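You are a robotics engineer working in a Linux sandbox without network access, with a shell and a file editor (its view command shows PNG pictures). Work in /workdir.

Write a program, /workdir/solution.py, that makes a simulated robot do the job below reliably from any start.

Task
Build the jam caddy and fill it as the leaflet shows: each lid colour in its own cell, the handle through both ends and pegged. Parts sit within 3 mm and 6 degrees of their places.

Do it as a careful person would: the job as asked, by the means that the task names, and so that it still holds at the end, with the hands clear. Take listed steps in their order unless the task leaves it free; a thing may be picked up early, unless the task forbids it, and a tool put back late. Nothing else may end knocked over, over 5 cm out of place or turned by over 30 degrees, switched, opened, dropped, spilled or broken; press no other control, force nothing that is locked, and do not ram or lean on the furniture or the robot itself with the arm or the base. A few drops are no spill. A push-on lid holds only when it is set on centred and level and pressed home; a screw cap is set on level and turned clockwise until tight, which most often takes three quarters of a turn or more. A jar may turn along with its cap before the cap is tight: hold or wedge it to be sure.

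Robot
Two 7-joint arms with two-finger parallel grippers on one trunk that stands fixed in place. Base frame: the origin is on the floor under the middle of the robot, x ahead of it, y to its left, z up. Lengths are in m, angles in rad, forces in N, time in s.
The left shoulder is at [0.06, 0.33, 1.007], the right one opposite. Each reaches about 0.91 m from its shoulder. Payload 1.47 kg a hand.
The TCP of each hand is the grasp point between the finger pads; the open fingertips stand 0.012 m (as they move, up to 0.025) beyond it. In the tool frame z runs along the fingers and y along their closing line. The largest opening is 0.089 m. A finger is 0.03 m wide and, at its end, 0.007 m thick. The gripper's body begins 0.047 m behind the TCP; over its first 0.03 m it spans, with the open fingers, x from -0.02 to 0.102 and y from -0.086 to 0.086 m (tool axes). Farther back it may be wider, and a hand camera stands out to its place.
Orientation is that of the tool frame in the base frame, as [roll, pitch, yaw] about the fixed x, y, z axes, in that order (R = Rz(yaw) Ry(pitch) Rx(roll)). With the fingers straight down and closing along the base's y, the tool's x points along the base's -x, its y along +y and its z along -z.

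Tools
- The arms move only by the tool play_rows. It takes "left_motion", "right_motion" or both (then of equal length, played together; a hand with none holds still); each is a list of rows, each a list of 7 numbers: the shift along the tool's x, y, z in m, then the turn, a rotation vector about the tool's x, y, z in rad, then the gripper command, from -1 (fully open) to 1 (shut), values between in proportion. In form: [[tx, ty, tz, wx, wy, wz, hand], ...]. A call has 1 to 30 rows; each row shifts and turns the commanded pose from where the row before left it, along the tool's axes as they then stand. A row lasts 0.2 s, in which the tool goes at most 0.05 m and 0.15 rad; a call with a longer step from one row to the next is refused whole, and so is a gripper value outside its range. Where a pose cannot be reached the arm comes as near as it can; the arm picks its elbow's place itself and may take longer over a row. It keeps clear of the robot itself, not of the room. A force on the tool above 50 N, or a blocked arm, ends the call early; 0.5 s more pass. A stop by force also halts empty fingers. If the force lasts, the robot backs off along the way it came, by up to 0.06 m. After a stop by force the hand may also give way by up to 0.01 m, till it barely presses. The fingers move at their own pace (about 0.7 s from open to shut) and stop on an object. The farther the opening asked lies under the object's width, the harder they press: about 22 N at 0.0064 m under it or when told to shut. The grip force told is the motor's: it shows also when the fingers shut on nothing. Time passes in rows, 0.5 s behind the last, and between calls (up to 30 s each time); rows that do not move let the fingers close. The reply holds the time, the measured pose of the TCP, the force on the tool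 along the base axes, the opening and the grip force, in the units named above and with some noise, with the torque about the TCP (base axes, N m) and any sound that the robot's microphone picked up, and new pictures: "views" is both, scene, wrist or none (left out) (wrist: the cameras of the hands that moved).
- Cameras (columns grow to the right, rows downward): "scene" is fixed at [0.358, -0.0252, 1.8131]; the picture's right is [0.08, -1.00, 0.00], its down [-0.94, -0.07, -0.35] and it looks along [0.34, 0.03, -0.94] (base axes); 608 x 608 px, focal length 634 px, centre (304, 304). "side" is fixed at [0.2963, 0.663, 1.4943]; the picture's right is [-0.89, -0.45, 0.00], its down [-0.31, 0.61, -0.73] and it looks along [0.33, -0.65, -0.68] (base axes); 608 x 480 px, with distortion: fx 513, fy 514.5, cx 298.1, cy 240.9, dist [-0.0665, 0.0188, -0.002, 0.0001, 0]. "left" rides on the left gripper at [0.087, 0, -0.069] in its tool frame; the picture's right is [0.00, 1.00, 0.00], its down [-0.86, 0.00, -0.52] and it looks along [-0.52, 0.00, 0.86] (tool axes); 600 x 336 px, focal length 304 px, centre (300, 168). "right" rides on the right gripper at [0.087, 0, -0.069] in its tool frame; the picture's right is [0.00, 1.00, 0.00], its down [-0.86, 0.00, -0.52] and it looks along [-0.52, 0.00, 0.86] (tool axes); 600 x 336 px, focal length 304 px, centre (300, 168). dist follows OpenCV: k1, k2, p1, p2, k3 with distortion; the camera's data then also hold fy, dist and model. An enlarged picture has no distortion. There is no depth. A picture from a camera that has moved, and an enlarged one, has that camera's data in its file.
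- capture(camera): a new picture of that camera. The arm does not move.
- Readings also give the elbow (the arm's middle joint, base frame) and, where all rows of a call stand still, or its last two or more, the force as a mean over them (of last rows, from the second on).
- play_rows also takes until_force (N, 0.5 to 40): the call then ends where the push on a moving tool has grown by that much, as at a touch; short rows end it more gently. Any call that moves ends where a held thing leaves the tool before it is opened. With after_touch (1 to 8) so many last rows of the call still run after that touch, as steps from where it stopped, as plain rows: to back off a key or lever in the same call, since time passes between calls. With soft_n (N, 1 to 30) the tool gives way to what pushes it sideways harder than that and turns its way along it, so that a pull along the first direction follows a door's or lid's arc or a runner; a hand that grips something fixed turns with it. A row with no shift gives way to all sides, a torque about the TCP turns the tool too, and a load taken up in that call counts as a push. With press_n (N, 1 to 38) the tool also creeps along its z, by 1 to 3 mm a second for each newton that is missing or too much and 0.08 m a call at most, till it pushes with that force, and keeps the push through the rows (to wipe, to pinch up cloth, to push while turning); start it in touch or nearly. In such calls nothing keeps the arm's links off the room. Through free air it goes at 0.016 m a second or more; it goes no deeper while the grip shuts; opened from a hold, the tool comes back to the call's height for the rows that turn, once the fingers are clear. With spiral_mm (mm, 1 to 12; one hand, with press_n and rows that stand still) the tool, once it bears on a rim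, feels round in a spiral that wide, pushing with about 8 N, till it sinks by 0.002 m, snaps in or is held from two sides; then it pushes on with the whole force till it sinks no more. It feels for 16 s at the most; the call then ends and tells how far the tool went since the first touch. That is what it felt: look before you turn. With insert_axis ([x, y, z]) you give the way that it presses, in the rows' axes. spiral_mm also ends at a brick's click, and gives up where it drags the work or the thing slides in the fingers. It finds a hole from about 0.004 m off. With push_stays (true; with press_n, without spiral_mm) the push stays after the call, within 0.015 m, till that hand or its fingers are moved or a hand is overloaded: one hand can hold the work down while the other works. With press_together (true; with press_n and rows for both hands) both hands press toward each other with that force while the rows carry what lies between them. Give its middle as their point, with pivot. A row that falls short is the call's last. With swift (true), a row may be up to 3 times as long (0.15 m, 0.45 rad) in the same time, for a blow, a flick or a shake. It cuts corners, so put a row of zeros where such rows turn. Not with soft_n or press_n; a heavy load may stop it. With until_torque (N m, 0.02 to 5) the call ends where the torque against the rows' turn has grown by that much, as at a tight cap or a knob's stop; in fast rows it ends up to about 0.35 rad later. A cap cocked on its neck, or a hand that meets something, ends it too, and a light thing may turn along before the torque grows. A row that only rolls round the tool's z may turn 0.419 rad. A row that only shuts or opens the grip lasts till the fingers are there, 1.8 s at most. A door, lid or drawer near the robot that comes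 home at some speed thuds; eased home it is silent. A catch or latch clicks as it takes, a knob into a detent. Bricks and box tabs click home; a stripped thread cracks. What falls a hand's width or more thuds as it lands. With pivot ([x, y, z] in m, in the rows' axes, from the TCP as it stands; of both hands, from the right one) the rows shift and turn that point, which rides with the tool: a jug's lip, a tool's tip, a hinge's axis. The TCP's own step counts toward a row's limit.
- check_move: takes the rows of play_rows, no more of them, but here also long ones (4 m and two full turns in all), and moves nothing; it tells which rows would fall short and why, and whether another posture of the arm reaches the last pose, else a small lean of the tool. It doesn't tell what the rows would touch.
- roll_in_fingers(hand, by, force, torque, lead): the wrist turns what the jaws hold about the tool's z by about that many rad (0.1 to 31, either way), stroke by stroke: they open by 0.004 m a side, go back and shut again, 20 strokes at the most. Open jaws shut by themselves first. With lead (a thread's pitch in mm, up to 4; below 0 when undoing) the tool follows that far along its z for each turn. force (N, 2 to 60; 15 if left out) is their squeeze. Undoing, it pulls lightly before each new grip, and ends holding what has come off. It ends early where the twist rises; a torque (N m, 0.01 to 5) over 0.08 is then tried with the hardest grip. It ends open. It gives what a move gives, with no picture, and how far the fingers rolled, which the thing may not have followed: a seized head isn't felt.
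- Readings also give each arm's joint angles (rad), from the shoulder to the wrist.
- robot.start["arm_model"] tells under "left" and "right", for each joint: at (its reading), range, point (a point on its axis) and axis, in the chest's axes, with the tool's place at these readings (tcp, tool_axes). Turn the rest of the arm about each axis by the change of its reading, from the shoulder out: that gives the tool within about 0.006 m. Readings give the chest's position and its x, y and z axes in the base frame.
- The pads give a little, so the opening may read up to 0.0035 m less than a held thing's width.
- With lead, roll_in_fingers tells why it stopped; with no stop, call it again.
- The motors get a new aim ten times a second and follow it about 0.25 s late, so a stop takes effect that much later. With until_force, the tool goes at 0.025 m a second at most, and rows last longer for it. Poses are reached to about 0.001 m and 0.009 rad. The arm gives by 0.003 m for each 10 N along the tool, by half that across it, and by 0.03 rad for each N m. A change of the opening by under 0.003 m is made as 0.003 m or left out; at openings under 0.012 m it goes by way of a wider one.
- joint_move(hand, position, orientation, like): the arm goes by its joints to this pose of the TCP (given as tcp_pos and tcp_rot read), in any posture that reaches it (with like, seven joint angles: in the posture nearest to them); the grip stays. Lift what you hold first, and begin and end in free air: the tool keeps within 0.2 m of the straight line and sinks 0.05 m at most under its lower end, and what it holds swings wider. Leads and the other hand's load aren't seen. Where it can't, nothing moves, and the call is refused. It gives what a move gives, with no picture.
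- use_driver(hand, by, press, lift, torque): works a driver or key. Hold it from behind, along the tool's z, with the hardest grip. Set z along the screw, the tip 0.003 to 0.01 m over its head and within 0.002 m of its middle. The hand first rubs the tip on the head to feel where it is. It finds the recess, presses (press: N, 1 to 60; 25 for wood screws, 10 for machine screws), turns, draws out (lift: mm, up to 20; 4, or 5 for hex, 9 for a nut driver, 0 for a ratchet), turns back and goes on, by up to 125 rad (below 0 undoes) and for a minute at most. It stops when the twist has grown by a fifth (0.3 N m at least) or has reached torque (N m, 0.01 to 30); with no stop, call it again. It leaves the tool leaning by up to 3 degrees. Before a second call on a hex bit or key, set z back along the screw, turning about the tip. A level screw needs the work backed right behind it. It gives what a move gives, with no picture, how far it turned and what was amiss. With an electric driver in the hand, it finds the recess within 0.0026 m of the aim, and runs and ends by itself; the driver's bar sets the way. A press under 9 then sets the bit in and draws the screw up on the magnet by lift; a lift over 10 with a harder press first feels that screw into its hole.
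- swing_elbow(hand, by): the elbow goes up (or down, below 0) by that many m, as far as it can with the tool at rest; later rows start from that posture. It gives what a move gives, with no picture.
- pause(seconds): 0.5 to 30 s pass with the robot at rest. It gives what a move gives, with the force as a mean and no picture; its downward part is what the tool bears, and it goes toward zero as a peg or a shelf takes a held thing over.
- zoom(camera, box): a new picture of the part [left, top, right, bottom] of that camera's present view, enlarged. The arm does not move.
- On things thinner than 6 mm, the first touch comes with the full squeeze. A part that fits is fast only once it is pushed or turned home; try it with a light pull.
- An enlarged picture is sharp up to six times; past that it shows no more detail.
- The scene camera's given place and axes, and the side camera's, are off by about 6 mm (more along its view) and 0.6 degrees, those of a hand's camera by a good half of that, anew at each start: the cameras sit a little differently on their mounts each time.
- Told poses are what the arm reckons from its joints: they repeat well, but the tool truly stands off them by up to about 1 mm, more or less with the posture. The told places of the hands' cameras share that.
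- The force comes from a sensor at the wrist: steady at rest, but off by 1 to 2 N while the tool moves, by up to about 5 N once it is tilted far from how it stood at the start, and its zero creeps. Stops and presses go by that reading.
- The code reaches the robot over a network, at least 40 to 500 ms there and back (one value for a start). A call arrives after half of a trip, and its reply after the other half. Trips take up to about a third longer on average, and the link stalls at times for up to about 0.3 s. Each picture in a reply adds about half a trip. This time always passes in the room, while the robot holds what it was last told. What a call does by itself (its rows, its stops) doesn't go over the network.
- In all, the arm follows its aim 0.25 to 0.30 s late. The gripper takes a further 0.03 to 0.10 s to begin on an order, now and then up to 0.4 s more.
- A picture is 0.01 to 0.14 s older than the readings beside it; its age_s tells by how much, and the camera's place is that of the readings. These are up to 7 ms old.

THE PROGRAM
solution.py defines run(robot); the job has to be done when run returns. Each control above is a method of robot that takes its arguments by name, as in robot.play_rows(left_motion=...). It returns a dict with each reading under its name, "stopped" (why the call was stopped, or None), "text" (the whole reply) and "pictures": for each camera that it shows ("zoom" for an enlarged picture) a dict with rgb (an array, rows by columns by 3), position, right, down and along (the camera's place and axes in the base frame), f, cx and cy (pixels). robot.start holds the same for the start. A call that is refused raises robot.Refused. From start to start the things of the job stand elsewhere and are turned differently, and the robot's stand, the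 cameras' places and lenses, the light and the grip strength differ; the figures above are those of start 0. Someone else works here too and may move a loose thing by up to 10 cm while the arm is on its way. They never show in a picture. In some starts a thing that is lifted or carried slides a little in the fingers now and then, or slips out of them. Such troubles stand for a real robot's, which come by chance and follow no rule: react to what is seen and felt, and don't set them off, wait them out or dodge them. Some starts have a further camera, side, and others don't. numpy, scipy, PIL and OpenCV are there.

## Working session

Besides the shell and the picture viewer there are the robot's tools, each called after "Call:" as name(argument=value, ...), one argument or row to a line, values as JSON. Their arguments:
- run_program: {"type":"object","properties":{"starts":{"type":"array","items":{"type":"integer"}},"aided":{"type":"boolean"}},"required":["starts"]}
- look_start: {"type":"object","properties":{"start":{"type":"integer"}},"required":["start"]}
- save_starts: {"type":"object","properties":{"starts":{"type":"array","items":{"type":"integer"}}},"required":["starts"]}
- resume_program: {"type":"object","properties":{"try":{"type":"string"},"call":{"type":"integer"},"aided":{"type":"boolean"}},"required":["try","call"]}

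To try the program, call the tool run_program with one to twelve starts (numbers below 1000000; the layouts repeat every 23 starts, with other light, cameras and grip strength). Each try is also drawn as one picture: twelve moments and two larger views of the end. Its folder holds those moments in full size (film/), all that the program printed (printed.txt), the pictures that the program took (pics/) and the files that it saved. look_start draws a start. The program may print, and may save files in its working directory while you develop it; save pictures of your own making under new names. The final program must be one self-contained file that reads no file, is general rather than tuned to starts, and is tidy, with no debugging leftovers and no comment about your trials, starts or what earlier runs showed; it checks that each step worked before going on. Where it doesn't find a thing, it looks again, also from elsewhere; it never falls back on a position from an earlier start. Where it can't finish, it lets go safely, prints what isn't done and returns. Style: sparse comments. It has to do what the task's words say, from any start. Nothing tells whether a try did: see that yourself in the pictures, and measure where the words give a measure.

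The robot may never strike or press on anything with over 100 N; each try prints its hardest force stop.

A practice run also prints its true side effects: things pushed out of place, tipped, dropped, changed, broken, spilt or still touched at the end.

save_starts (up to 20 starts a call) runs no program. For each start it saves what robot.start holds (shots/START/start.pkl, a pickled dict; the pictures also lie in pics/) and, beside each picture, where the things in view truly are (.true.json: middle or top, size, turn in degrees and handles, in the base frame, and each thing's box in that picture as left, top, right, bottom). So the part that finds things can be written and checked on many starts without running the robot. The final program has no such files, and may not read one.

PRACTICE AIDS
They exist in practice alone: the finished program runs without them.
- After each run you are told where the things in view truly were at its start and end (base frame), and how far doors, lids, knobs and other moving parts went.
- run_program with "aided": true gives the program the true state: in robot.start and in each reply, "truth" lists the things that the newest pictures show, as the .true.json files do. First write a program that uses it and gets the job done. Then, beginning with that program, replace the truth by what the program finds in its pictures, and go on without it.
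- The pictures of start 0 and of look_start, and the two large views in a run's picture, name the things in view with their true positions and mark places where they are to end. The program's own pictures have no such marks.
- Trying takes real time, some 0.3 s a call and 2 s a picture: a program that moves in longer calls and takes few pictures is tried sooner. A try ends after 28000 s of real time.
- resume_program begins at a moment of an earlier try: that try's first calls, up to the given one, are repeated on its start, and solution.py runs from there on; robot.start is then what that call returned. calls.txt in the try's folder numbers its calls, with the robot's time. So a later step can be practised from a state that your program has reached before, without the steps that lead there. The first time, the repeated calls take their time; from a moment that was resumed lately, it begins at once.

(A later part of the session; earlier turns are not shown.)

```bash
cd /workdir && sed -n 1,420p src/5_job.py
```

```text
# ---------------------------------------------------------------- grasps

# Width between the pads, then the choices: fingertip height, offset along the thing, lean of the hand.
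GRASPS = {
    "slat": (6.8, (15,), (0,), (25, 20, 15, 30)),
    "long divider": (11.8, (15,), (0, -8), (20, 15, 25)),
    "short divider": (5.8, (15,), (31, 27, 35), (20, 15, 25)),
    "jar": (45.0, (43, 46, 48), (0,), (10, 0, 20)),
    "handle": (16.0, (-2, 2), (95,), (10, 0, 20)),
    "peg": (14.0, (24, 26), (0, 6), (20, 10, 30)),
}
TOP, FLANK, BOTTOM = 0, 1, 2


def grasp(width, height, offset, lean):
    """The tool's pose in the axes of a thing that it pinches across x."""
    height += 15.5 * np.sin(np.radians(abs(lean)))
    return shift(0, offset, height) @ tool(90, lean) @ shift(z=-tip_reach(width))


def grasps(kind, side):
    """The width and the tool's pose, in the thing's axes, of each grasp from that side of it."""
    if side == TOP:
        width, *choices = GRASPS[kind]
        return [(width, grasp(width, *choice)) for choice in itertools.product(*choices)]
    if kind in ROUND:
        width, height, depth = (46.0, 19, 10) if kind == "jar" else (6.0, 3, 3)
        return [(width, shift(z=height) @ tool(90, s * 90 * side + lean) @ shift(z=depth - tip_reach(width)))
                for lean in (0, 12, -12) for s in BOTH]
    thick, length, high = np.ptp(SHAPES[kind].corners, axis=0)
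    width, depth = (high, thick) if side == FLANK else (thick, high)
    return [(width, shift(z=high / 2) @ turn(y=s * 90 * side) @ grasp(width, max(1 - depth / 2, -8), offset, lean))
            for offset in (length / 2 - 17, 17 - length / 2, 0) for lean in (0, 10) for s in BOTH]


def spins(kind):
    """The turns that leave a thing looking the same."""
    return [turn(z=a) for a in range(0, 360, 15 if kind in ROUND else 180)]


def cheapest(options):
    return min(options, key=lambda option: option[0], default=(np.inf,))


# ---------------------------------------------------------------- the job

# Heights over its goal: where a thing is aimed from, and where it meets a rim.
RIMS = {"slat": (42, 38), "long divider": (42, 38), "short divider": (38, 34, NOTCH_Z), "jar": (44, 36), "peg": (27, 21)}
# How far short of its goal a thing is first let go.
SHORT = {"handle": (0, -18, 0), "peg": (0, 0, 10)}
NUDGES = ((1, 0), (-1, 0), (0, 1), (0, -1), (1, 1), (-1, -1), (-1, 1), (1, -1), (2, 0), (-2, 0), (0, 2), (0, -2))
# The two directions in which the nudges go.
LEVEL, UPRIGHT, SIDEWAYS = np.array([((1, 0, 0), (0, 1, 0)), ((1, 0, 0), (0, 0, 1)), ((0, 1, 0), (0, 0.5, 0))])
TRAVEL_Z = BOARD_Z + PEAK + 25
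WORKPLACE = shift(x=-180)
USELESS, IN_PLACE = 9.0, 4.0


class Job:
    def __init__(self, robot):
        self.rig = Rig(robot)
        self.hands = self.left, self.right = tuple(self.rig.hands.values())
        self.world, self.racks, self.parts, self.done = [], {}, [], []
        self.board = self.frame = self.workplace = None
        self.earlier = 3 * [None]

    def other(self, hand):
        return self.right if hand is self.left else self.left

    def nearest_hand(self, point):
        return self.left if point[1] > self.frame.pose[1, 3] else self.right

    def place(self, thing):
        if thing.parent is None:
            return thing.pose
        if isinstance(thing.parent, str):
            return self.rig.hands[thing.parent].pose @ thing.pose
        return self.place(thing.parent) @ thing.pose

    def attach(self, thing, parent):
        pose = self.place(thing)
        thing.pose, thing.parent = inv(self.place(parent)) @ pose if parent else pose, parent

    def lose(self, thing):
        self.attach(thing, None)
        self.world.remove(thing)

    def misfit(self, thing):
        """How far a thing is from its goal, and the spin that brings its axes round to the goal's."""
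        off = inv(self.place(thing.base) @ thing.goal) @ self.place(thing)
        spin = turn(z=-(heading(off) if thing.kind in ROUND else 180 * round(heading(off) / 180)))
        return apart(thing.shape, off @ spin, np.eye(4)), spin

    # ------------------------------------------------------------ planning

    def clearance(self, shape, T, thing):
        """The room round a shape at T. The board's height is well known, so it may come closer."""
        return min(gap(shape, T, SURROUNDINGS, self.board.pose),
                   *(gap(shape, T, o.shape, self.place(o)) + 3 * (o is self.board) for o in self.world if o is not thing))

    def strain(self, hand, T, opening, thing=None):
        """How awkward a pose of the hand is, by reach, wrist, slant, nearness to the wall and clearance."""
        outward = -apply(inv(self.board.pose) @ T, (0, 0, -WRIST_BACK))[1]
        cost = sum(max(0, excess) ** 2 for excess in (
            (45 - hand.spare_reach(T)) / 14, (abs(hand.wrist_turn(T)) - 95) / 24,
            (abs(heading(T) % 360 - 180) - 140) / 8, (30 - hand.wrist_bend(T)) / 5, (134 - tilt(T)) / 3.5,
            (outward - 400) / 18))
        if cost < USELESS:
            cost += (max(0, 5 - self.clearance(hand_at(opening), T, thing)) / 1.6) ** 2
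        return cost

    def post(self, hand, thing):
        """Where the hand's camera sees the other hand set the thing in."""
        aside = hand.sign * (70 if thing.kind == "short divider" else np.clip(1.4 * thing.goal[1, 3] * hand.sign, 0, 140))
        middle = self.frame.pose[:3, 3]
        return camera_at(middle + (-140, 210 * hand.sign + aside, 275), middle + (0, aside / 2, 60), -70 * hand.sign)

    def ending(self, hand, thing, width, H):
        """The strain of setting the thing in with this grasp, its goal spun to suit, and the tool there."""
        options, post = [], self.post(self.other(hand), thing)
        for goal in (thing.goal @ spin for spin in spins(thing.kind)):
            T = self.place(thing.base) @ shift(*SHORT.get(thing.kind, (0, 0, 0))) @ goal @ H
            cost = self.strain(hand, T, width + 8, thing)
            if thing.kind == "handle" and (hand is self.left or (goal @ H)[1, 3] > -80):
                cost = np.inf
            if cost < USELESS:
                room = min(gap(hand_at(OPEN), raised(T, z), hand_at(OPEN), post) for z in (50, 110))
                cost += (max(0, 25 - room) / 8) ** 2
            options.append((cost, goal, T))
        return cheapest(options)

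    def choose(self, thing):
        """Hand, width, tool and thing in tool for the easiest pick, if possible one that suits the goal too."""
        hands = sorted(self.hands, key=lambda hand: -hand.sign * (thing.pose[1, 3] - self.frame.pose[1, 3]))
        rolls = (0,) if thing.kind in ROUND else (0, 5, -5)
        for (side, direct), hand in itertools.product(((TOP, 1), (TOP, 0), (FLANK, 0), (BOTTOM, 0)), hands):
            options = []
            for rank, (width, H) in enumerate(grasps(thing.kind, side)):
                end, _, liked = self.ending(hand, thing, width, H) if direct else (0, None, tool(180))
                if end < USELESS:
                    cost, T = cheapest(
                        (self.strain(hand, T, width + 16, thing) + abs(roll) / 4 + 1 - T[:3, 2] @ liked[:3, 2]
                         + abs(heading(T) % 360 - heading(liked) % 360) / 300, T)
                        for spin in spins(thing.kind) for roll in rolls
                        for T in [thing.pose @ spin @ shift(z=6) @ turn(y=roll) @ shift(z=-6) @ H])
                    if cost < USELESS - 1:
                        options.append((max(cost, end) + 0.3 * min(cost, end) + 0.05 * rank, hand, width, T, inv(H)))
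                    if cheapest(options)[0] < 0.6:
                        break
            cost, *best = cheapest(options)
            if cost < USELESS + 2:
                return best
        return None

    def choose_anyhow(self, thing):
        """Hand, width, tool and thing in tool for a pinch from above, however askew the thing lies."""
        x, y, _ = thing.pose[:3, 2 if thing.kind in ROUND else 1]
        axes = shift(*apply(thing.pose, thing.shape.middle)) @ turn(z=np.degrees(np.arctan2(-x, y)))
        options, P = [], apply(inv(axes) @ thing.pose, thing.shape.skin)
        for offset in span(P[:, 1].max() + 4, 8):
            near = P[np.abs(P[:, 1] - offset) < 15]
            low, high = near[:, 2].min(), near[:, 2].max()
            for height in np.arange(low + 1, (low + high) / 2, 5):
                across = near[near[:, 2] > height, 0]
                width, centre = np.ptp(across), axes @ shift((across.min() + across.max()) / 2, offset)
                for hand, aside, spin, lean in itertools.product(self.hands, span(4, 4), (0, 180), (0, 20, -20)):
                    T = centre @ shift(aside) @ turn(z=spin) @ grasp(width, height, 0, lean)
                    cost = self.strain(hand, T, width + 12) + abs(offset) / 30 + (height - low) / 5
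                    options.append((cost, hand, width, T, inv(T) @ thing.pose))
        cost, *best = cheapest(options)
        if cost > USELESS + 6:
            raise Trouble(f"there is no way to take the {thing.name}")
        return best

    def meeting(self, giver, thing):
        """Where the held thing is to be for the other hand to take it, and that hand's width and grasp."""
        taker, S, options = self.other(giver), inv(thing.pose), []
        middle = shift(self.frame.pose[0, 3], self.frame.pose[1, 3], TRAVEL_Z + 70)
        for side in (TOP, FLANK):
            for width, plain in grasps(thing.kind, side):
                end = min(self.ending(taker, thing, width, plain)[0], 20) if side == TOP else 40
                for H in (spin @ plain for spin in spins(thing.kind)):
                    up = -S[:3, 2] - H[:3, 2]
                    room = min(gap(hand_at(giver.opening + 12), S @ shift(z=-a), hand_at(width + 16), H @ shift(z=-b))
                               for a, b in ((0, 0), (0, 35), (35, 0))) if norm(up) > 1.1 else 0
                    if room > 3:
                        ahead = unit(np.cross(H[:3, 2] - S[:3, 2] + (S - H)[:3, 3] / 300, up)) * giver.sign
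                        axes = np.eye(4)
                        axes[:3, :3] = ahead, np.cross(unit(up), ahead), unit(up)
                        for angle in span(45, 15):
                            M = middle @ turn(z=angle) @ axes @ shift(*-(S + H)[:3, 3] / 2)
                            cost = max(self.strain(h, M @ G, width, thing) for h, G in ((giver, S), (taker, H)))
                            if cost < USELESS:
                                options.append((cost + end + (angle / 25) ** 2 + 20 / room, M, width, H))
        return cheapest(options)[1:]

    # ------------------------------------------------------------ moving

    def on_own_side(self, hand, T):
        return hand.sign * (T[1, 3] - self.frame.pose[1, 3]) > 100

    def above(self, hand, T):
        body = [hand_at(0).corners, hand_at(OPEN).corners]
        if hand.load:
            body.append(apply(hand.load.pose, hand.load.shape.corners))
        return hand.within_reach(raised(T, max(0.0, TRAVEL_Z - apply(T, np.vstack(body))[:, 2].min())))

    def travel(self, hand, T):
        """Go to T over the top of everything."""
        hand.tuck()
        if apart(hand_at(0), hand.pose, T) < 25:
            hand.move(T)
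        else:
            start, stride = self.above(hand, hand.aim), 30 if hand.load else 45
            across = [self.above(hand, S) for S in steps_between(start, self.above(hand, T), 0.9 * stride)]
            if tilt(T) > 148 or across[-1][2, 3] < T[2, 3] + 5:
                hand.move(start, *across, T, stride=stride)
            elif hand.move(start, *across, stride=stride):
                hand.move(T, guard=8)
            hand.tuck()
        if norm((hand.pose - T)[:3, 3]) > 15:
            raise Trouble(f"the {hand.side} hand does not get where it is sent")
        hand.aim = shift(*(hand.pose - hand.aim)[:3, 3]) @ hand.aim

    def park(self, hand):
        """Take the hand out of the way, and what it holds to a place over the board."""
        T = shift(400, 150 * hand.sign, 850) @ tool(180 - 90 * hand.sign)
        if hand.load:
            place = apply(self.board.pose, (-170, 230 * hand.sign, 0)) - hand.aim[:3, 3]
            self.travel(hand, self.above(hand, shift(*place) @ hand.aim))
        elif apart(hand_at(0), hand.pose, T) > 20:
            if hand.pose[0, 3] > 500 and abs(hand.joints[6]) < 2.3:
                self.travel(hand, self.above(hand, T))
            elif hand.pose[0, 3] > 500:
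                hand.move(raised(hand.aim, max(0.0, 980 - hand.aim[2, 3])), guard=10)
                hand.repose(raised(T, 130))
            if not hand.repose(T):
                self.travel(hand, T)

    def watch(self, hand, thing):
        T = self.post(hand, thing)
        if apart(hand_at(0), hand.pose, T) > 20:
            self.travel(hand, T)

    # ------------------------------------------------------------ seeing

    def halves(self):
        return [self.rig.look("scene", apply(self.board.pose, box(-260, 60, -20 * s, 470 * s, 0, 40))) for s in BOTH]

    def thirds(self):
        """Overlapping pictures of the table, with both hands out of them."""
        for hand in self.hands:
            self.park(hand)
        return [self.rig.look("scene", apply(self.board.pose, box(-280, 80, y - 260, y + 260, 0, 40)))
                for y in span(260, 260)]

    def circle(self, hand, point, sides=4):
        """Pictures of a point from several sides."""
        views = []
        for yaw, lean, distance in ((90, 42, 270), (100, 0, 230), (180, 20, 200), (255, 10, 230))[:sides]:
            T = tool(yaw * hand.sign, lean)
            T = shift(*(point - apply(T @ HAND_CAMERA, (0, 0, distance)))) @ T
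            T = self.above(hand, T)
            while gap(hand_at(OPEN), T, SURROUNDINGS, self.board.pose) < 25:
                T = shift(*(10 * unit(np.array([550, 0]) - T[:2, 3]))) @ T
            if hand.wrist_bend(T) > 12:
                self.travel(hand, T)
                views.append(self.rig.look(hand.side))
        return views

    def survey(self):
        """Find the board and the parts with the scene camera. Returns the parts and the pictures."""
        for hand in self.hands[::-1]:
            self.park(hand)
        view = self.rig.look("scene")
        self.board = Thing("board", shift(790, 0, BOARD_Z), "cream")
        self.board.pose, _ = match(view, self.board, [], [self.board.pose], 150, span(8, 1), 3.0)
        self.world, things, halves = [self.board], [], self.halves()
        for kind, colour in PARTS:
            things.append(Thing(kind, self.board.pose @ WORKPLACE, colour))
            things[-1].pose, score = search([view] if kind == "frame" else halves, things[-1], self.world, self.board)
            if score > FOUND or kind == "frame":
                self.world.append(things[-1])
        self.frame, self.workplace = things[0], shift(*(self.board.pose @ WORKPLACE)[:3, 3])
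        return things[1:], halves

    def read_leaflet(self):
        leaflet = apply(self.board.pose, box(50, 250, -250, 200, 0, 150))
        plan = read_plan(self.rig.look("scene", leaflet), self.board.pose)
        for y in (-100, 0):
            if not plan:
                eye, target = apply(self.board.pose, [(-110, y, 300), (110, y, 60)])
                self.travel(self.right, self.right.within_reach(camera_at(eye, target, 290)))
                plan = read_plan(self.rig.look("right"), self.board.pose)
        if not plan:
            raise Trouble("the leaflet cannot be read")
        return plan

    def calibrate(self, hand):
        """Find how the hand's camera sits, from views of the frame."""
        views = self.circle(hand, self.frame.pose[:3, 3] + 60 * UP)
        self.frame.pose = raised(self.frame.pose, BOARD_Z - self.frame.pose[2, 3])
        free = {self.frame: (6, 6, 0.2, 0, 0, 3), self.rig.mounts[hand.side]: HAND_MOUNT}
        fit(views, [self.frame], self.world, free, COARSE)
        share, _ = fit(views, [self.frame], self.world, free | {v: OWN_VIEW for v in views})[self.frame]
        if share < 0.65:
            raise Trouble("the frame does not match its pictures")
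        self.park(hand)

    def calibrate_scene(self, halves):
        """Find how the scene camera sits, and correct what it showed of the loose things."""
        frame, mount = self.frame, self.rig.mounts["scene"]
        view = self.rig.look("scene", apply(frame.pose, 1.3 * frame.shape.corners))
        error = shift(*(frame.pose - scan([view], frame, self.world, span(45, 1.5), span(45, 1.5), 0, 0, 0, 0))[:3, 3])
        mount.pose = inv(view.told) @ error @ view.pose
        loose = [thing for thing in self.world if thing is not frame]
        for thing in loose:
            thing.pose = error @ thing.pose
        if fit([view], [frame], self.world, {mount: SCENE_MOUNT}, COARSE)[frame][0] < 0.6:
            raise Trouble("the frame does not match its picture")
        for thing in loose[1:]:
            sight(halves[int(thing.pose[1, 3] < frame.pose[1, 3])], thing, loose, 15)
        self.racks = {t: Thing("holder", t.pose, shape=HOLDERS[t.kind]) for t in loose if t.kind in HOLDERS}
        self.world += self.racks.values()

    def check_frame(self):
        """Find the frame again, and bring it back if it has been moved."""
        frame = self.frame
        view = self.rig.look("scene", apply(frame.pose, box(-180, 180, -210, 210, 0, PEAK)))
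        for reach, angle in ((12, 4), (110, 30)):
            start = scan([view], frame, self.world, span(reach, 2), span(reach, 2), 0, 0, 0, span(angle, 1.5))
            if settle([view], frame, self.world, [(frame.pose, FINE), (start, COARSE)], ON_BOARD)[0] > 0.55:
                return self.draw_frame_near()
        raise Trouble("the frame is not to be seen")

    def lookouts(self, last):
        """Pictures to search, each with an earlier one if there is any: the scene camera's, then the hands'."""
        yield zip(self.thirds(), self.earlier)
        points = apply(self.board.pose, [(-110, y, 0) for y in (-330, -140, 140, 330)])
        for point in sorted(points, key=lambda point: norm(point - last)):
            hand = self.nearest_hand(point)
            views = self.circle(hand, point, 2)
            self.park(hand)
            yield [(view, None) for view in views]

    def locate(self, thing):
        """Search for a thing that has fallen or was not seen, however it lies."""
        last, tried = thing.pose, []
        for pictures in self.lookouts(last[:3, 3]):
            found = [stray for view, before in pictures for stray in strays(view, thing, self.world, before)]
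            for _, point, view, pixels in sorted(found, key=lambda stray: -stray[0])[:4]:
                if all(norm(point - other) > 30 for other in tried):
                    tried.append(point)
                    hand = self.nearest_hand(point)
                    views = self.circle(hand, point) + [view]
                    self.park(hand)
                    if recognise(views, thing, self.world, pixels):
                        return self.world.append(thing)
        thing.pose = last
        raise Trouble(f"the {thing.name} is not to be found")

    def inspect(self, hand, thing):
        """Measure the frame and a thing held over it or set in it, with three cameras."""
        points = np.vstack([apply(self.place(t), t.shape.corners) for t in (thing, self.frame)])
        views = [self.rig.look(hand.side), self.rig.look(self.other(hand).side, points), self.rig.look("scene", points)]
        free = {self.frame: (2, 2, 0.3, 0, 0, 1.5), thing: IN_HAND if thing is hand.load else IN_CADDY}
        if thing.base is not self.frame:
            free[thing.base] = (0.5, 1, 0.5, 0.3, 1, 0.3) if thing.kind == "peg" else (0.5, 0.5, 0.1, 0, 0.5, 0.3)
        settle(views, self.frame, self.world, [(self.frame.pose, FINE), (self.frame.pose, COARSE)], free[self.frame])
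        starts = [(thing.pose, FINE), (thing.pose, COARSE)]
        if thing is hand.load:
            starts.append((scan(views, thing, self.world, 0, span(21, 1.5), span(14, 2), span(14, 2), 0, 0), FINE))
        settle(views, thing, self.world, starts, free[thing])
        tally = fit(views, list(free), self.world, free | dict(zip(views, (OWN_VIEW, FAR_VIEW, FAR_VIEW))))
        if tally[self.frame][0] < 0.5:
            raise Trouble("the frame is not where it was")
        if tally[thing][0] < 0.45:
            raise Trouble(f"the {thing.name} is not where it should be")

    # ------------------------------------------------------------ taking

    def approach(self, hand, thing, width, T, play, loosely=False):
        """Look at a loose thing from above and from near by, and pinch it. T is the tool for where it was last seen."""
        planned = thing.pose
        self.travel(hand, hand.within_reach(withdrawn(T, 75)))
        view = self.rig.look(hand.side)
        if not (sight(view, thing, self.world, 30) or sight(view, thing, self.world, 130)):
            if thing is not self.frame:
                self.lose(thing)
            raise Trouble(f"the {thing.name} is not to be seen")
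        if thing.kind in ROUND:
            thing.pose = shift(*(thing.pose - planned)[:3, 3]) @ planned
        if apart(thing.shape, planned, thing.pose) > 20:
            return False
        rack = self.racks.pop(thing, None)
        if rack and norm((rack.pose - thing.pose)[:3, 3]) < 20:
            rack.pose = thing.pose
        T, seen = thing.pose @ inv(planned) @ T, thing.pose
        hand.grip(width + play)
        hand.move(withdrawn(T, 35))
        if not sight(self.rig.look(hand.side), thing, self.world):
            hand.move(hand.within_reach(withdrawn(T, 75)))
            if not sight(self.rig.look(hand.side), thing, self.world):
                return False
        hand.move(T, guard=6)
        if norm((hand.pose - T)[:3, 3]) < 3.5 and hand.pinch(width, loosely):
            thing.pose = seen
            return True
        hand.move(hand.within_reach(withdrawn(hand.aim, 50)), stride=15)
        return False

    def draw_frame_near(self):
        """Slide the frame to the near edge of the board, where both hands reach all of it."""
        frame, goal = self.frame, self.workplace
        for _ in range(6):
            frame.pose = frame.pose @ turn(z=180 * round(heading(frame.pose) / 180))
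            if apart(frame.shape, frame.pose, goal) < 15:
                return
            _, hand, H = cheapest((-min(40, hand.spare_reach(frame.pose @ H)), hand, H)
                                  for lean in (20, 30, 40, 50) for hand in self.hands if not hand.load
```

```bash
cd /workdir && sed -n 421,780p src/5_job.py; cat src/9_dev.py
```

```text
                                  for H in [shift(0, 89.3 * hand.sign, PEAK) @ tool(180, lean)])
            self.park(self.other(hand))
            if self.approach(hand, frame, 7.9, frame.pose @ H, play=37):
                end = shift(*goal[:2, 3], frame.pose[2, 3])
                hand.move(*(T @ inv(frame.pose) @ hand.aim for T in (shift(0.7 * (frame.pose - end)[0, 3]) @ end, end)),
                          stride=12)
                frame.pose = end
                hand.grip(30)
                hand.move(raised(hand.aim, 70))
                hand.grip(OPEN)
                sight(self.rig.look(hand.side), frame, self.world, 30)
        raise Trouble("the frame cannot be brought within reach")

    def take(self, thing):
        """Pick a loose thing up; one that lies awkwardly is first moved to a free spot. Returns the hand."""
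        for _ in range(3):
            choice = self.choose(thing) if thing.misses < 4 else None
            hand, width, T, held = choice or self.choose_anyhow(thing)
            if self.on_own_side(hand, T):
                self.watch(self.other(hand), thing)
            else:
                self.park(self.other(hand))
            if self.approach(hand, thing, width, T, 16 if choice else 12, loosely=not choice):
                hand.hold(thing, held)
                if not hand.move(raised(hand.aim, 25), stride=8, guard=12):
                    self.release(hand, None)
                    break
                hand.move(hand.within_reach(raised(hand.aim, 50)), stride=20)
                thing.misses = 0
                if choice:
                    return hand
                self.set_down(hand)
                self.locate(thing)
            else:
                thing.misses += 1
        self.lose(thing)
        raise Trouble(f"the fingers do not get hold of the {thing.name}")

    def hand_over(self, giver, thing, M, width, H):
        """Pass the held thing to the other hand, which takes it from a better side. Returns that hand."""
        taker = self.other(giver)
        self.park(taker)
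        self.travel(giver, M @ inv(thing.pose))
        taker.grip(width + 16)
        self.travel(taker, M @ H @ shift(z=-90))
        views = [self.rig.look(hand.side) for hand in self.hands]
        views.append(self.rig.look("scene", apply(M, thing.shape.corners)))
        seen = scan(views, thing, self.world, span(6, 1.5), span(12, 1.5), span(6, 1.5), 0, 0, 0)
        settle(views, thing, self.world, [(thing.pose, COARSE), (seen, FINE)], 6 * (2,))
        T = self.place(thing) @ H
        taker.move(T @ shift(z=-45))
        if not (taker.move(T, guard=4) and taker.pinch(width)):
            taker.move(T @ shift(z=-90))
            self.park(taker)
            raise Trouble(f"the {thing.name} does not pass to the other hand")
        giver.load = None
        taker.hold(thing, inv(H))
        giver.grip(giver.opening + 12)
        giver.move(giver.aim @ shift(z=-90), stride=15)
        self.park(giver)
        giver.grip(OPEN)
        return taker

    def fetch(self, thing):
        """Get the thing into a hand that can set it in. Returns the hand and the goal, spun to suit."""
        hand = self.rig.hands.get(thing.parent) or self.take(thing)
        for _ in range(4):
            cost, goal, _ = self.ending(hand, thing, hand.width, inv(thing.pose))
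            if cost < USELESS + 5:
                if not self.on_own_side(hand, hand.pose):
                    self.park(hand)
                self.watch(self.other(hand), thing)
                return hand, goal
            meeting = self.meeting(hand, thing)
            if not meeting:
                break
            hand = self.hand_over(hand, thing, *meeting)
        self.set_down(hand)
        raise Trouble(f"the {thing.name} is not the right way up")

    # ------------------------------------------------------------ setting in

    def line_up(self, hand, thing, where, way=-UP, point=(0, 0, 0)):
        """Look and correct until the held thing stands at where(), judged at that point of it."""
        for _ in range(3):
            self.inspect(hand, thing)
            off = apart(thing.shape, self.place(thing), where())
            if off > 2.5:
                hand.move(where() @ inv(thing.pose), guard=5)
            hand.trim(where() @ inv(thing.pose), apply(thing.pose, point), way)
            if off < 4:
                break

    def ease(self, hand, way, lead, across):
        """Feel the held thing past a rim that lies lead ahead; where it catches, try beside."""
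        calm, origin = hand.feel(), hand.pose[:3, 3]
        nudges, depth, clear = iter(NUDGES), lead + 2, 0
        while clear < 2:
            arrived = hand.step(way * round(depth - (hand.pose[:3, 3] - origin) @ way), stride=3, guard=3, rest=3)
            if arrived and (calm - hand.force) @ way < 0.7:
                clear, depth = clear + 1, depth + 2
                continue
            nudge = next(nudges, None)
            if nudge is None:
                return False
            back = hand.aim if arrived else shift(*(-2 * way)) @ hand.aim
            aside = (origin + nudge @ across - hand.pose[:3, 3]) * across.any(0)
            hand.move(back, shift(*aside) @ back)
            clear = -1
        return True

    def seat(self, hand, thing, goal):
        """Lower the held thing into its place. The long divider passes between the ends askew."""
        entry, *rims = RIMS[thing.kind]
        last, swing = SHORT.get(thing.kind, (0, 0, 0))[2], 22 * (thing.kind == "long divider")

        def over(height, angle=0.0):
            return self.place(thing.base) @ raised(goal, height) @ turn(z=angle)

        def level():
            return (inv(over(0)) @ self.place(thing))[2, 3]

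        self.travel(hand, self.above(hand, over(entry, swing) @ inv(thing.pose)))
        self.inspect(hand, thing)
        hand.move(over(110 if swing else entry + 20, swing) @ inv(thing.pose))
        hand.move(over(entry + 1, swing) @ inv(thing.pose), guard=5)
        if swing:
            self.inspect(hand, thing)
            hand.move(over(entry + 1) @ inv(thing.pose), guard=5)
        for _ in range(2):
            self.line_up(hand, thing, lambda: over(entry))
            if all(self.ease(hand, -UP, round(level() - rim), SIDEWAYS if rim == NOTCH_Z else LEVEL) for rim in rims):
                hand.step(UP * (last - level() - (0 if last else 3)), stride=10, guard=6)
                if level() < last + 2.5:
                    return
            hand.step(UP * (entry + 3 - level()), stride=10)
        raise Trouble(f"the {thing.name} does not go in")

    def release(self, hand, parent):
        thing, hand.load = hand.load, None
        self.attach(thing, parent)
        hand.grip(hand.opening + 8)
        hand.move(hand.within_reach(withdrawn(hand.aim, 50)), stride=15)
        hand.grip(OPEN)

    def thread(self, bar):
        """Pass the handle through both ends from the right. Returns the hand."""
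        hand, goal = self.right, bar.goal

        def short_by(distance):
            return self.frame.pose @ shift(y=-distance) @ goal

        def to_go():
            return -(inv(self.frame.pose) @ self.place(bar))[1, 3]

        def push(distance, **options):
            return hand.step(self.frame.pose[:3, 1] * distance, stride=5, **options)

        hole = apply(inv(self.place(bar)) @ self.frame.pose, (0, -GABLE_OUT, HOLE_Z)) - bar.shape.middle
        if hand.load or norm(hole[::2]) > 6 or abs(hole[1]) > 119:
            hand, goal = self.fetch(bar)
            self.travel(hand, short_by(119 + GABLE_OUT + 25) @ inv(bar.pose))
            self.inspect(hand, bar)
        else:
            bar.pose = bar.pose @ self.misfit(bar)[1]
            self.take_end(bar)
            hand.move(short_by(to_go()) @ inv(bar.pose), guard=8)
        tip = apply(inv(goal), (0, 119, HOLE_Z))
        try:
            for face in (119 + GABLE_OUT, 119 - GABLE_IN):
                for attempt in range(4):
                    if to_go() < face - 3:
                        break
                    if attempt == 3:
                        raise Trouble("the handle does not go through")
                    hand.move(short_by(face + 6) @ inv(bar.pose), stride=10, guard=8)
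                    self.line_up(hand, bar, lambda: short_by(face + 4), self.frame.pose[:3, 1], tip)
                    if self.ease(hand, self.frame.pose[:3, 1], round(to_go() - face + 2), UPRIGHT):
                        break
                    push(to_go() - face - 6)
        except Trouble:
            if hand.load:
                push(to_go() - 119 - GABLE_OUT - 15, guard=10)
            raise
        room = -GABLE_OUT - 20 - apply(inv(self.frame.pose) @ hand.pose, (0, 0, tip_reach(16)))[1]
        if room < to_go():
            push(room, guard=8)
            self.release(hand, self.frame)
            self.take_end(bar)
        for _ in range(4):
            push(round(to_go()), guard=10)
            self.inspect(hand, bar)
            if abs(to_go()) < 0.7:
                break
        self.release(hand, self.frame)
        return hand

    def take_end(self, bar):
        """Pinch the right end of the handle where it stands out of the frame."""
        hand = self.right
        self.watch(self.left, bar)
        T = self.place(bar) @ self.misfit(bar)[1] @ turn(z=180) @ grasp(16.0, -2, 115, 10)
        self.travel(hand, raised(T, 40))
        hand.grip(30)
        if not (hand.move(T, guard=6) and hand.pinch(16.0)):
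            raise Trouble("the handle's end is not between the fingers")
        hand.hold(bar, inv(hand.pose) @ self.place(bar))

    def press_home(self, hand, peg):
        """Push on the head of a peg that stands in its hole."""
        top = shift(*apply(self.place(peg.base) @ peg.goal, (0, 0, PEG_H)))
        poses = [top @ tool(yaw, lean) @ shift(z=-tip_reach(0)) for lean in (5, 15, 25) for yaw in range(90, 271, 15)]
        _, T = cheapest((self.strain(hand, T, 0, peg) + abs(wrap(heading(T) - heading(hand.aim))) / 90, T) for T in poses)
        hand.grip(0)
        hand.move(self.above(hand, hand.aim), self.above(hand, T), raised(T, 15))
        hand.move(raised(T, -4), stride=5, guard=12)
        hand.move(hand.within_reach(raised(hand.aim, 50)), stride=15)
        hand.grip(OPEN)
        peg.pose, peg.parent = peg.goal, peg.base

    def set_in(self, thing):
        """Bring a part to its goal from wherever it is, and see that it sits there."""
        if thing not in self.world:
            self.locate(thing)
        off = self.misfit(thing)[0] if thing.parent is None else np.inf
        if off > IN_PLACE:
            hand = self.left
            if thing.kind == "handle":
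                hand = self.thread(thing)
            elif not (thing.kind == "peg" and off < 12):
                hand, goal = self.fetch(thing)
                self.seat(hand, thing, goal)
                self.release(hand, thing.base)
            if thing.kind == "peg":
                self.press_home(hand, thing)
            self.watch(self.other(hand), thing)
            self.inspect(hand, thing)
            if self.misfit(thing)[0] > IN_PLACE:
                raise Trouble(f"the {thing.name} does not sit in its place")
        thing.pose = thing.pose @ self.misfit(thing)[1]
        self.attach(thing, self.frame)
        self.done.append(thing)

    # ------------------------------------------------------------ the whole

    def prepare(self):
        """Find everything, fetch the frame, and list the parts with their goals in the leaflet's order."""
        for mount in self.rig.mounts.values():
            mount.pose = np.eye(4)
        things, halves = self.survey()
        plan = self.read_leaflet()
        self.draw_frame_near()
        for hand in sorted(self.hands, key=lambda hand: -hand.pose[0, 3]):
            self.calibrate(hand)
        self.calibrate_scene(halves)
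        for thing in things:
            if thing not in self.world:
                self.locate(thing)
        things.sort(key=lambda thing: thing.pose[0, 3])
        parts = []

        def add(name, base, goal):
            thing = next(t for t in things if t.name == name and t not in parts)
            thing.base, thing.goal = base, goal
            parts.append(thing)
            return thing

        for side in BOTH:
            add("slat", self.frame, shift(side * SLAT_X, 0, FLOOR))
        spine = add("long divider", self.frame, shift(z=FLOOR))
        for side in BOTH:
            add("short divider", spine, shift(y=-side * NOTCH_Y) @ turn(z=90))
        for (row, column), colour in plan.items():
            add(f"{colour} jar", self.frame, shift((2 * row - 1) * CELL_X, (column - 1) * CELL_Y, FLOOR))
        bar = add("handle", self.frame, shift(z=HOLE_Z - 8))
        for side in BOTH:
            add("peg", bar, shift(0, side * PEG_Y, 16 - PEG_SHAFT))
        self.earlier = self.thirds()
        self.parts, self.workplace = parts, self.frame.pose

    def clear_hands(self):
        """Note what has fallen, and take both hands up and out of the way."""
        for thing in [t for t in self.world if t.parent and t not in (*self.done, self.left.load, self.right.load)]:
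            self.lose(thing)
        for hand in sorted(self.hands, key=lambda hand: hand.pose[2, 3]):
            if not hand.load:
                hand.grip(max(hand.opening + 8, 20))
            if hand.pose[0, 3] > 500 and not hand.move(self.above(hand, hand.aim), guard=10):
                raise Trouble(f"the {hand.side} hand does not come free")
            self.park(hand)
            if not hand.load:
                hand.grip(OPEN)

    def set_down(self, hand):
        """Put what the hand holds on a free spot of the board, where it is left to settle as it will."""
        thing, options = hand.load, []
        corners = apply(self.place(thing), thing.shape.corners)
        from_foot = shift(*-corners.mean(0)[:2], -corners[:, 2].min()) @ hand.pose
        others = [(o.shape, self.place(o)) for o in self.world if o not in (thing, self.board)]
        for x, y, yaw in itertools.product(range(-220, 0, 20), range(-420, 421, 20), (90, 135, 180, 225, 270)):
            T = self.board.pose @ shift(x, y) @ turn(z=yaw - heading(from_foot)) @ from_foot
            placed = T @ thing.pose
            if hand.spare_reach(T) > 30 and apply(inv(self.board.pose) @ placed, thing.shape.corners)[:, 0].min() > -245:
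                crowding = sum(30 - gap(thing.shape, placed, *other) for other in others)
                stretch = max(0, 50 - hand.spare_reach(shift(*T[:3, 3]) @ POINT_DOWN))
                options.append((crowding / 4 + stretch / 10 + abs(y - 200 * hand.sign) / 200, T))
        _, T = cheapest((cost + self.strain(hand, raised(T, 5), hand.opening + 8, thing), T)
                        for cost, T in sorted(options, key=lambda option: option[0])[:150])
        self.park(self.other(hand))
        self.travel(hand, raised(T, 40))
        hand.move(raised(T, -25), guard=4)
        self.release(hand, None)
        self.lose(thing)

    def insist(self, step, *arguments):
        for attempts_left in range(5, -1, -1):
            try:
                if attempts_left < 5:
                    self.clear_hands()
                    if self.parts:
                        self.check_frame()
                return step(*arguments)
            except Trouble as trouble:
                if not attempts_left:
                    raise
                print(f"Trying again: {trouble}.")

    def finish(self):
        """Leave nothing in the hands, and the hands clear."""
        for hand in self.hands:
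            try:
                if hand.load:
                    self.clear_hands()
                    self.set_down(hand)
            except Trouble:
                if hand.load:
                    self.release(hand, None)
        self.clear_hands()

    def run(self):
        try:
            self.insist(self.prepare)
            for part in self.parts:
                self.insist(self.set_in, part)
            print("The caddy is built and filled.")
        except Exception as error:
            names = [part.name for part in self.parts if part not in self.done] or ["every part"]
            print(f"Not done, because {error}. Still to be set in: {', '.join(names)}.")
        try:
            self.finish()
        except Trouble as trouble:
            print(f"The hands are not clear: {trouble}.")


def run(robot):
    Job(robot).run()


# ================= dev hooks =================
import pickle, re, sys, time, copy, traceback
np.set_printoptions(precision=2, suppress=True, linewidth=200)
LOG = open("log.txt", "w", buffering=1) if not sys.modules.get("tools") else sys.stdout
TXT = open("texts.txt", "w", buffering=1) if not sys.modules.get("tools") else None
N = {"call": 0, "fit": 0, "view": 0, "t0": time.time()}
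def log(*a): print(*a, file=LOG)
def p4(T): return f"({T[0,3]:.1f},{T[1,3]:.1f},{T[2,3]:.1f} h{heading(T):.2f} t{tilt(T):.1f})"
_call = Rig.call
def call(self, name, **k):
    r = _call(self, name, **k); N["call"] += 1
    if name not in ("capture", "zoom"):
        h = self.hands[k.get("hand") or ("left" if "left_motion" in k else "right")]
        snd = [l for l in r["text"].split("\n") if re.match(r"\s*(sound|heard|micro|note|warn)", l, re.I)]
        log(f"  #{N['call']} {name[:5]} {h.side[0]} {p4(h.pose)} w{h.opening:.1f} F{h.force} sp{h.spare_reach(h.pose):.0f} j7 {h.joints[6]:.1f} ey{h.elbow[1]:.0f}",
            k.get("until_force", ""), (r["stopped"] or "")[:75], r.get("heard") or "")
        N["text"] = r["text"]; TXT.write(f"#{N['call']} {sorted(set(r) - set(self.robot.start))} {r['text']}\n")
    return r
Rig.call = call
_look = Rig.look
def look(self, *a, **k):
    v = _look(self, *a, **k); N["view"] += 1; v.id = N["view"]; return v
Rig.look = look
def strip(v):
    return dict(camera=v.camera, rgb=cv2.imencode(".png", v.rgb)[1], told=v.told, f=v.f, centre=v.centre, hands=v.hands, cream=v.cream, mount=v.mount.pose, nudge=v.nudge)
def dump(name, views, world, **more):
    idx = {id(t): i for i, t in enumerate(world)}
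    W = [(t.kind, t.pose, t.colour, idx.get(id(t.parent), t.parent) if isinstance(t.parent, Thing) else t.parent, [k for k, s in HOLDERS.items() if s is t.shape]) for t in world]
    pickle.dump(dict(views=[strip(v) for v in views], world=W, **more), open(name + ".pkl", "wb"))
_fit = fit
QUIET = [0]
def fit(views, used, world, free, reaches=FINE):
    if QUIET[0]: return _fit(views, used, world, free, reaches)
    N["fit"] += 1; before = {t: t.pose for t in used}
    dump(f"fit{N['fit']:03d}", views, world, used=[world.index(t) for t in used if t in world], reaches=reaches,
         free=[(("thing", world.index(k)) if isinstance(k, Thing) else ("view", views.index(k)) if isinstance(k, View) else ("mount", [v.camera for v in views if v.mount is k][0]), s) for k, s in free.items()])
    out = _fit(views, used, world, free, reaches)
    log(f" fit{N['fit']}", *[f"{t.name} {out[t][0]:.2f}/{out[t][1]} d{untwist(inv(before[t]) @ t.pose)}" for t in used],
        *[f"mount {untwist(k.pose)}" for k in free if isinstance(k, Mount)], "nudge", *[f"{norm(k.nudge[:3,3]):.2f}" for k in free if isinstance(k, View)])
    return out
_settle = settle
def settle(views, thing, world, starts, spread):
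    QUIET[0] += 1; b = starts[0][0]
    try: r = _settle(views, thing, world, starts, spread)
    finally: QUIET[0] -= 1
    N["settled"] = r
    if apart(thing.shape, b, thing.pose) > 1.5 and not N.get("sighting"): log(f" settle {thing.name} {r[0]:.2f} {r[1]:.2f} d{untwist(inv(b) @ thing.pose)}")
    return r
_sight = sight
def sight(view, thing, world, reach=0):
    if view.camera != "scene": dump(f"sight{view.id:03d}", [view], world, used=[world.index(thing)])
    N["sighting"] = 1; b = thing.pose; ok = _sight(view, thing, world, reach); N["sighting"] = 0
    log(f" sight{view.id} {thing.name} r{reach} {ok} {N['settled'][0]:.2f} {N['settled'][1]:.2f} {p4(thing.pose)} moved {apart(thing.shape, b, thing.pose):.1f}"); return ok
_recognise = recognise
def recognise(views, thing, world, pixels):
    key = {"red": "strawb", "orange": "apricot", "purple": "plum", "green": "goose", "blue": "blueb", "yellow": "lemon"}.get(thing.colour, thing.kind)
    T = N.get("truth") or []
    log("  truth", [(t.get("centre"), t.get("yaw"), t.get("tilt"), t.get("foot_top_z")) for t in (T.get("things", T) if isinstance(T, dict) else T) if key in t["name"]])
    n = max(v.id for v in views); dump(f"carve{n:03d}", views, world + [thing], used=[len(world)], pixels=pixels)
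    QUIET[0] += 1
    try: ok = _recognise(views, thing, world, pixels)
    finally: QUIET[0] -= 1
    log(f" carve{n} {thing.name} {views[-1].camera} {len(pixels)}px -> {ok} middle {apply(thing.pose, thing.shape.middle).round()} h{heading(thing.pose):.0f} t{tilt(thing.pose):.0f}"); return ok
def traced(name):
    f = getattr(Job, name)
    def g(self, *a, **k):
        log(f"{name} {' '.join(x.name if isinstance(x, Thing) else x.side for x in a if isinstance(x, (Thing, Hand)))} [call {N['call']}, {time.time() - N['t0']:.0f}s]")
        r = f(self, *a, **k)
        if name.startswith("choose") and r: log("   ->", r[0].side, r[1], p4(r[2]), "held", untwist(r[3]))
        if name == "set_in": log("   => ", a[0].name, p4(a[0].pose), f"misfit {self.misfit(a[0])[0]:.1f}")
        if name == "locate": log("   found ", a[0].name, p4(a[0].pose))
        if name == "line_up": log("   lined", untwist(inv(a[2]()) @ self.place(a[1])))
        if name == "ease": log("   eased", r)
        return r
    setattr(Job, name, g)
for n in "survey draw_frame_near calibrate calibrate_scene seat release set_in choose choose_anyhow thread take_end press_home line_up ease locate hand_over clear_hands check_frame set_down finish".split():
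    traced(n)
def tinit(self, *a): log("TROUBLE", *a); Exception.__init__(self, *a)
Trouble.__init__ = tinit
_insist = Job.insist
def insist(self, step, *a):
    try: return _insist(self, step, *a)
    except Exception:
        log(traceback.format_exc()[-900:]); dump("end", [self.rig.look(c) for c in ("scene", "left", "right")], self.world); raise
Job.insist = insist


# ---- injected drops (recovery practice)
import os, json, glob
PLAN = {}
_init = Job.__init__
def init(self, robot):
    _init(self, robot); N["job"] = self
    if os.path.exists("/workdir/dev/drops.json") and not sys.modules.get("tools"):
        D = json.load(open("/workdir/dev/drops.json")); key = np.round(robot.start["left_tcp_pos"], 3)
        n = min(D["keys"], key=lambda k: norm(np.array(D["keys"][k]) - np.r_[robot.start["left_tcp_pos"], robot.start["right_tcp_pos"]]))
        PLAN.update(D["plans"].get(n, {})); log("PLAN", n, PLAN)
Job.__init__ = init
_play = Hand.play
def play(self, steps, guard=None):
    job = N["job"]; t = self.load
    i = str(job.parts.index(t)) if t in job.parts else None
    if i in PLAN.get("drop", {}) and not guard and np.abs(steps).max() > 0:
        left = PLAN["drop"][i]
        if left >= len(steps): PLAN["drop"][i] = left - len(steps)
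        else:
            del PLAN["drop"][i]; wide = float(np.clip(1 - 2 * (self.opening + 10) / OPEN, -1, 1))
            rows = [[*map(float, s[:3] / 1000), *map(float, np.radians(s[3:])), self.command if k < left else wide] for k, s in enumerate(list(steps[:left + 2]) + [np.zeros(6)])]
            self.rig.call("play_rows", **{f"{self.side}_motion": rows[-30:]}); self.command = wide
            self.aim, self.load = self.pose, None
            log("DROP", t.name, p4(job.place(t))); raise Trouble(f"the {t.name} has slipped from the fingers")
    return _play(self, steps, guard)
Hand.play = play
_call2 = Rig.call
def call2(self, name, **k):
    r = _call2(self, name, **k)
    if r.get("truth"): N["truth"] = r["truth"]
    return r
Rig.call = call2
_insist2 = Job.insist
def insist2(self, step, *a):
    if a and PLAN:
        i = self.parts.index(a[0])
        if i in PLAN.get("skip", []) or (a[0].base is not self.frame and a[0].base not in self.done): return log("SKIP", a[0].name)
        try: return _insist2(self, step, *a)
        except Exception as e:
            log("GAVEUP", a[0].name, e)
            try: self.finish()
            except Exception as e: log("finish failed", e)
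    else: return _insist2(self, step, *a)
Job.insist = insist2
```

```bash
cd /workdir && ls runs | tail -30 | tr '\n' ' '; echo; ls dev | tr '\n' ' '; echo; cat dev/tools.py; cat dev/lg.sh dev/tr.sh; cat dev/ed.py
```

```text
014_start7 014_start8 014_start9 015_start7 016_start0 016_start5 016_start6 016_start7 017_start1 017_start10 017_start11 017_start12 017_start13 017_start14 017_start15 017_start16 017_start2 017_start4 017_start8 017_start9 018_start15 018_start24 018_start25 018_start26 018_start27 018_start28 018_start29 018_start30 018_start31 018_start33 
__pycache__ cases.pkl cases.py ctl.py cv.py drops.json ed.py ez.py fit001.pkl fit002.pkl fit003.pkl fit004.pkl fit005.pkl fit006.pkl fit007.pkl fit008.pkl fit009.pkl fit010.pkl fit011.pkl fitframe.py geo.py ik.py kin.py lg.sh lib.py mkdrops.py mos.py park.py show.py sim.py sol.py sw.py t1.py t2.py t20.py t21.py t22.py t23.py t24.py t25.py t3.py t30.py t31.py t32.py t4.py t40.py t41.py t42.py t43.py t44.py t45.py t46.py t47.py t5.py t6.py t7.py t8.py t9.py tools.py tr.sh 
import sys,pickle; sys.path.insert(0,'/workdir/dev')
from sol import *
np.set_printoptions(precision=2,suppress=True,linewidth=170)
def hands_of(st):
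    out={}
    for h in ('left','right'):
        T=shift(*np.array(st[h+'_tcp_pos'])*1000); T[:3,:3]=Rotation.from_euler('xyz',st[h+'_tcp_rot']).as_matrix()
        out[h]=(T,st[h+'_width']*1000)
    return out
def load(f,mounts):
    p=pickle.load(open(f,'rb')); return View(p['cam'],p,mounts[p['cam']],hands_of(p['state']))
def overlay(v,used,world,hand=False):
    im=v.rgb.copy()
    if hand:
        for s,T in v.hand_shapes():
            for o in v.outlines(s,T): cv2.polylines(im,[o.astype(np.int32)],True,(0,255,255),1)
    for t in used:
        k,X,uv,n,sc,w=v.edges(t,world)
        if len(k)==0: continue
        off,c=v.nearest_edge(uv,n,np.maximum(.7*sc,1.5))
        for a,o,cc,s in zip(uv,off,c,sc):
            cv2.circle(im,(int(a[0]*16),int(a[1]*16)),10,(0,255,0) if abs(o/s)<max(.4,.6/s) and cc>.05 else (255,0,255),-1,cv2.LINE_AA,4)
    return im
def mosaic(ims,cols,out='/tmp/v.png'):
    h=max(i.shape[0] for i in ims); w=max(i.shape[1] for i in ims)
    ims=[cv2.copyMakeBorder(i,0,h-i.shape[0],0,w-i.shape[1],0) for i in ims]
    while len(ims)%cols: ims.append(ims[0]*0)
    cv2.imwrite(out,np.vstack([np.hstack(ims[i:i+cols]) for i in range(0,len(ims),cols)])[...,::-1])
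def restore(f):
    d=pickle.load(open(f,'rb')); mounts={}; views=[]
    for s in d['views']:
        m=mounts.setdefault(s['camera'],Mount()); m.pose=s['mount']; T=s['told']
        p=dict(rgb=cv2.imdecode(s['rgb'],1),position=T[:3,3]/1000,right=T[:3,0],down=T[:3,1],along=T[:3,2],f=s['f'],cx=s['centre'][0]+.5,cy=s['centre'][1]+.5)
        v=View(s['camera'],p,m,s['hands'],s['cream']); v.nudge=s['nudge']; views.append(v)
    W=[Thing(k,p,c,HOLDERS[h[0]] if h else None,par) for k,p,c,par,h in d['world']]
    for t in W:
        if isinstance(t.parent,int): t.parent=W[t.parent]
    used=[W[i] for i in d.get('used',[])]
    free={(W[k] if a=='thing' else views[k] if a=='view' else mounts[k]):s for (a,k),s in d.get('free',[])}
    return views,used,W,free,d.get('reaches')
class FakeRobot:
    def __init__(s,n): s.start=pickle.load(open(f'/workdir/shots/{n}/start.pkl','rb'))
def job_from(f,start=0):
    V,U,W,free,re=restore(f); job=Job(FakeRobot(start)); job.world=W
    job.frame=[t for t in W if t.kind=='frame'][0]; job.board=W[0]
    for h,(T,o) in V[0].hands.items(): H=job.rig.hands[h]; H.pose=H.aim=T; H.opening=o
    return job,V,U,W
#!/bin/bash
# lg.sh RUN FROM_PATTERN [N lines]: compact log
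grep -A${3:-60} -m1 -E "$2" /workdir/runs/$1/log.txt | sed -E 's/ +/ /g; s/play_ //; s/ sp[-0-9]+ j7 [-0-9.]+ ey[-0-9]+//; s/\[ /[/g; s/ \]/]/g; s/stopped in row [0-9]+ \((left|right) hand\)/STOP/; s/: the force on the tool changed.*//' | cut -c1-200
#!/bin/bash
# tr.sh RUN [from-pattern] [N]: story of the recoveries
grep -A100000 -m1 -E "${2:-DROP}" /workdir/runs/$1/log.txt | grep -E "DROP|TROUBLE|found|carve|truth|hand_over|GAVEUP|=>|   ->| sight.*False|^take_end|set_down" | sed -E 's/ +/ /g; s/\[ /[/g; s/ \]/]/g; s/ held.*//; s/\[call.*//' | cut -c1-150 | head -${3:-40}
def sub(f,*pairs):
    f='/workdir/src/'+f; s=open(f).read()
    for a,b in pairs:
        assert s.count(a)==1,(f,a,s.count(a))
        s=s.replace(a,b)
    open(f,'w').write(s)
def between(f,a,b,new):
    f='/workdir/src/'+f; s=open(f).read(); i=s.index(a); j=s.index(b,i); open(f,'w').write(s[:i]+new+s[j:])
```

```bash
cd /workdir && grep -n -E "^(TROUBLE|DROP|GAVEUP|locate|   found| carve|  truth|choose_any|set_down|SKIP)" runs/018_start15/log.txt | cut -c1-190 | tail -50
```

```text
105: carve30 long divider scene 10752px -> False middle [701. 322. 874.] h-1 t0
113:  truth [([0.742, 0.331, 0.745], -91.0, 123, [0.73, 0.759])]
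114: carve34 long divider scene 3760px -> False middle [741. 276. 746.] h-0 t124
122:  truth [([0.742, 0.331, 0.745], -91.0, 123, [0.73, 0.759])]
123: carve38 long divider scene 458px -> False middle [570. 249. 876.] h-1 t140
140:TROUBLE the long divider is not to be found
149:locate long divider [call 137, 557s]
157:  truth [([0.742, 0.331, 0.745], -91.0, 123, [0.73, 0.759])]
158: carve54 long divider scene 10762px -> False middle [701. 322. 874.] h-1 t0
166:  truth [([0.742, 0.331, 0.745], -91.0, 123, [0.73, 0.759])]
167: carve58 long divider scene 3757px -> False middle [741. 276. 751.] h-0 t125
175:  truth [([0.742, 0.331, 0.745], -91.0, 123, [0.73, 0.759])]
176: carve62 long divider scene 449px -> False middle [572. 266. 874.] h-1 t153
193:TROUBLE the long divider is not to be found
202:locate long divider [call 202, 761s]
210:  truth [([0.742, 0.331, 0.745], -91.0, 123, [0.73, 0.759])]
211: carve78 long divider scene 10782px -> False middle [701. 322. 874.] h-1 t0
219:  truth [([0.742, 0.331, 0.745], -91.0, 123, [0.73, 0.759])]
220: carve82 long divider scene 3790px -> False middle [741. 278. 751.] h0 t125
228:  truth [([0.742, 0.331, 0.745], -91.0, 123, [0.73, 0.759])]
229: carve86 long divider scene 442px -> False middle [585. 303. 881.] h-1 t61
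246:TROUBLE the long divider is not to be found
255:locate long divider [call 267, 993s]
263:  truth [([0.742, 0.331, 0.745], -91.0, 123, [0.73, 0.759])]
264: carve102 long divider scene 10766px -> False middle [701. 322. 874.] h-1 t0
272:  truth [([0.742, 0.331, 0.745], -91.0, 123, [0.73, 0.759])]
273: carve106 long divider scene 3753px -> False middle [741. 276. 751.] h-0 t125
281:  truth [([0.742, 0.331, 0.745], -91.0, 123, [0.73, 0.759])]
282: carve110 long divider scene 443px -> False middle [568. 266. 873.] h-1 t41
299:TROUBLE the long divider is not to be found
308:locate long divider [call 332, 1233s]
316:  truth [([0.742, 0.331, 0.745], -91.0, 123, [0.73, 0.759])]
317: carve126 long divider scene 10751px -> False middle [701. 322. 874.] h-1 t0
325:  truth [([0.742, 0.331, 0.745], -91.0, 123, [0.73, 0.759])]
326: carve130 long divider scene 3775px -> False middle [741. 276. 746.] h-0 t85
334:  truth [([0.742, 0.331, 0.745], -91.0, 123, [0.73, 0.759])]
335: carve134 long divider scene 451px -> False middle [584. 247. 881.] h-1 t61
352:TROUBLE the long divider is not to be found
370:GAVEUP long divider the long divider is not to be found
377:SKIP short divider
378:SKIP short divider
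379:SKIP purple jar
380:SKIP orange jar
381:SKIP red jar
382:SKIP yellow jar
383:SKIP blue jar
384:SKIP green jar
385:SKIP handle
386:SKIP peg
387:SKIP peg
```

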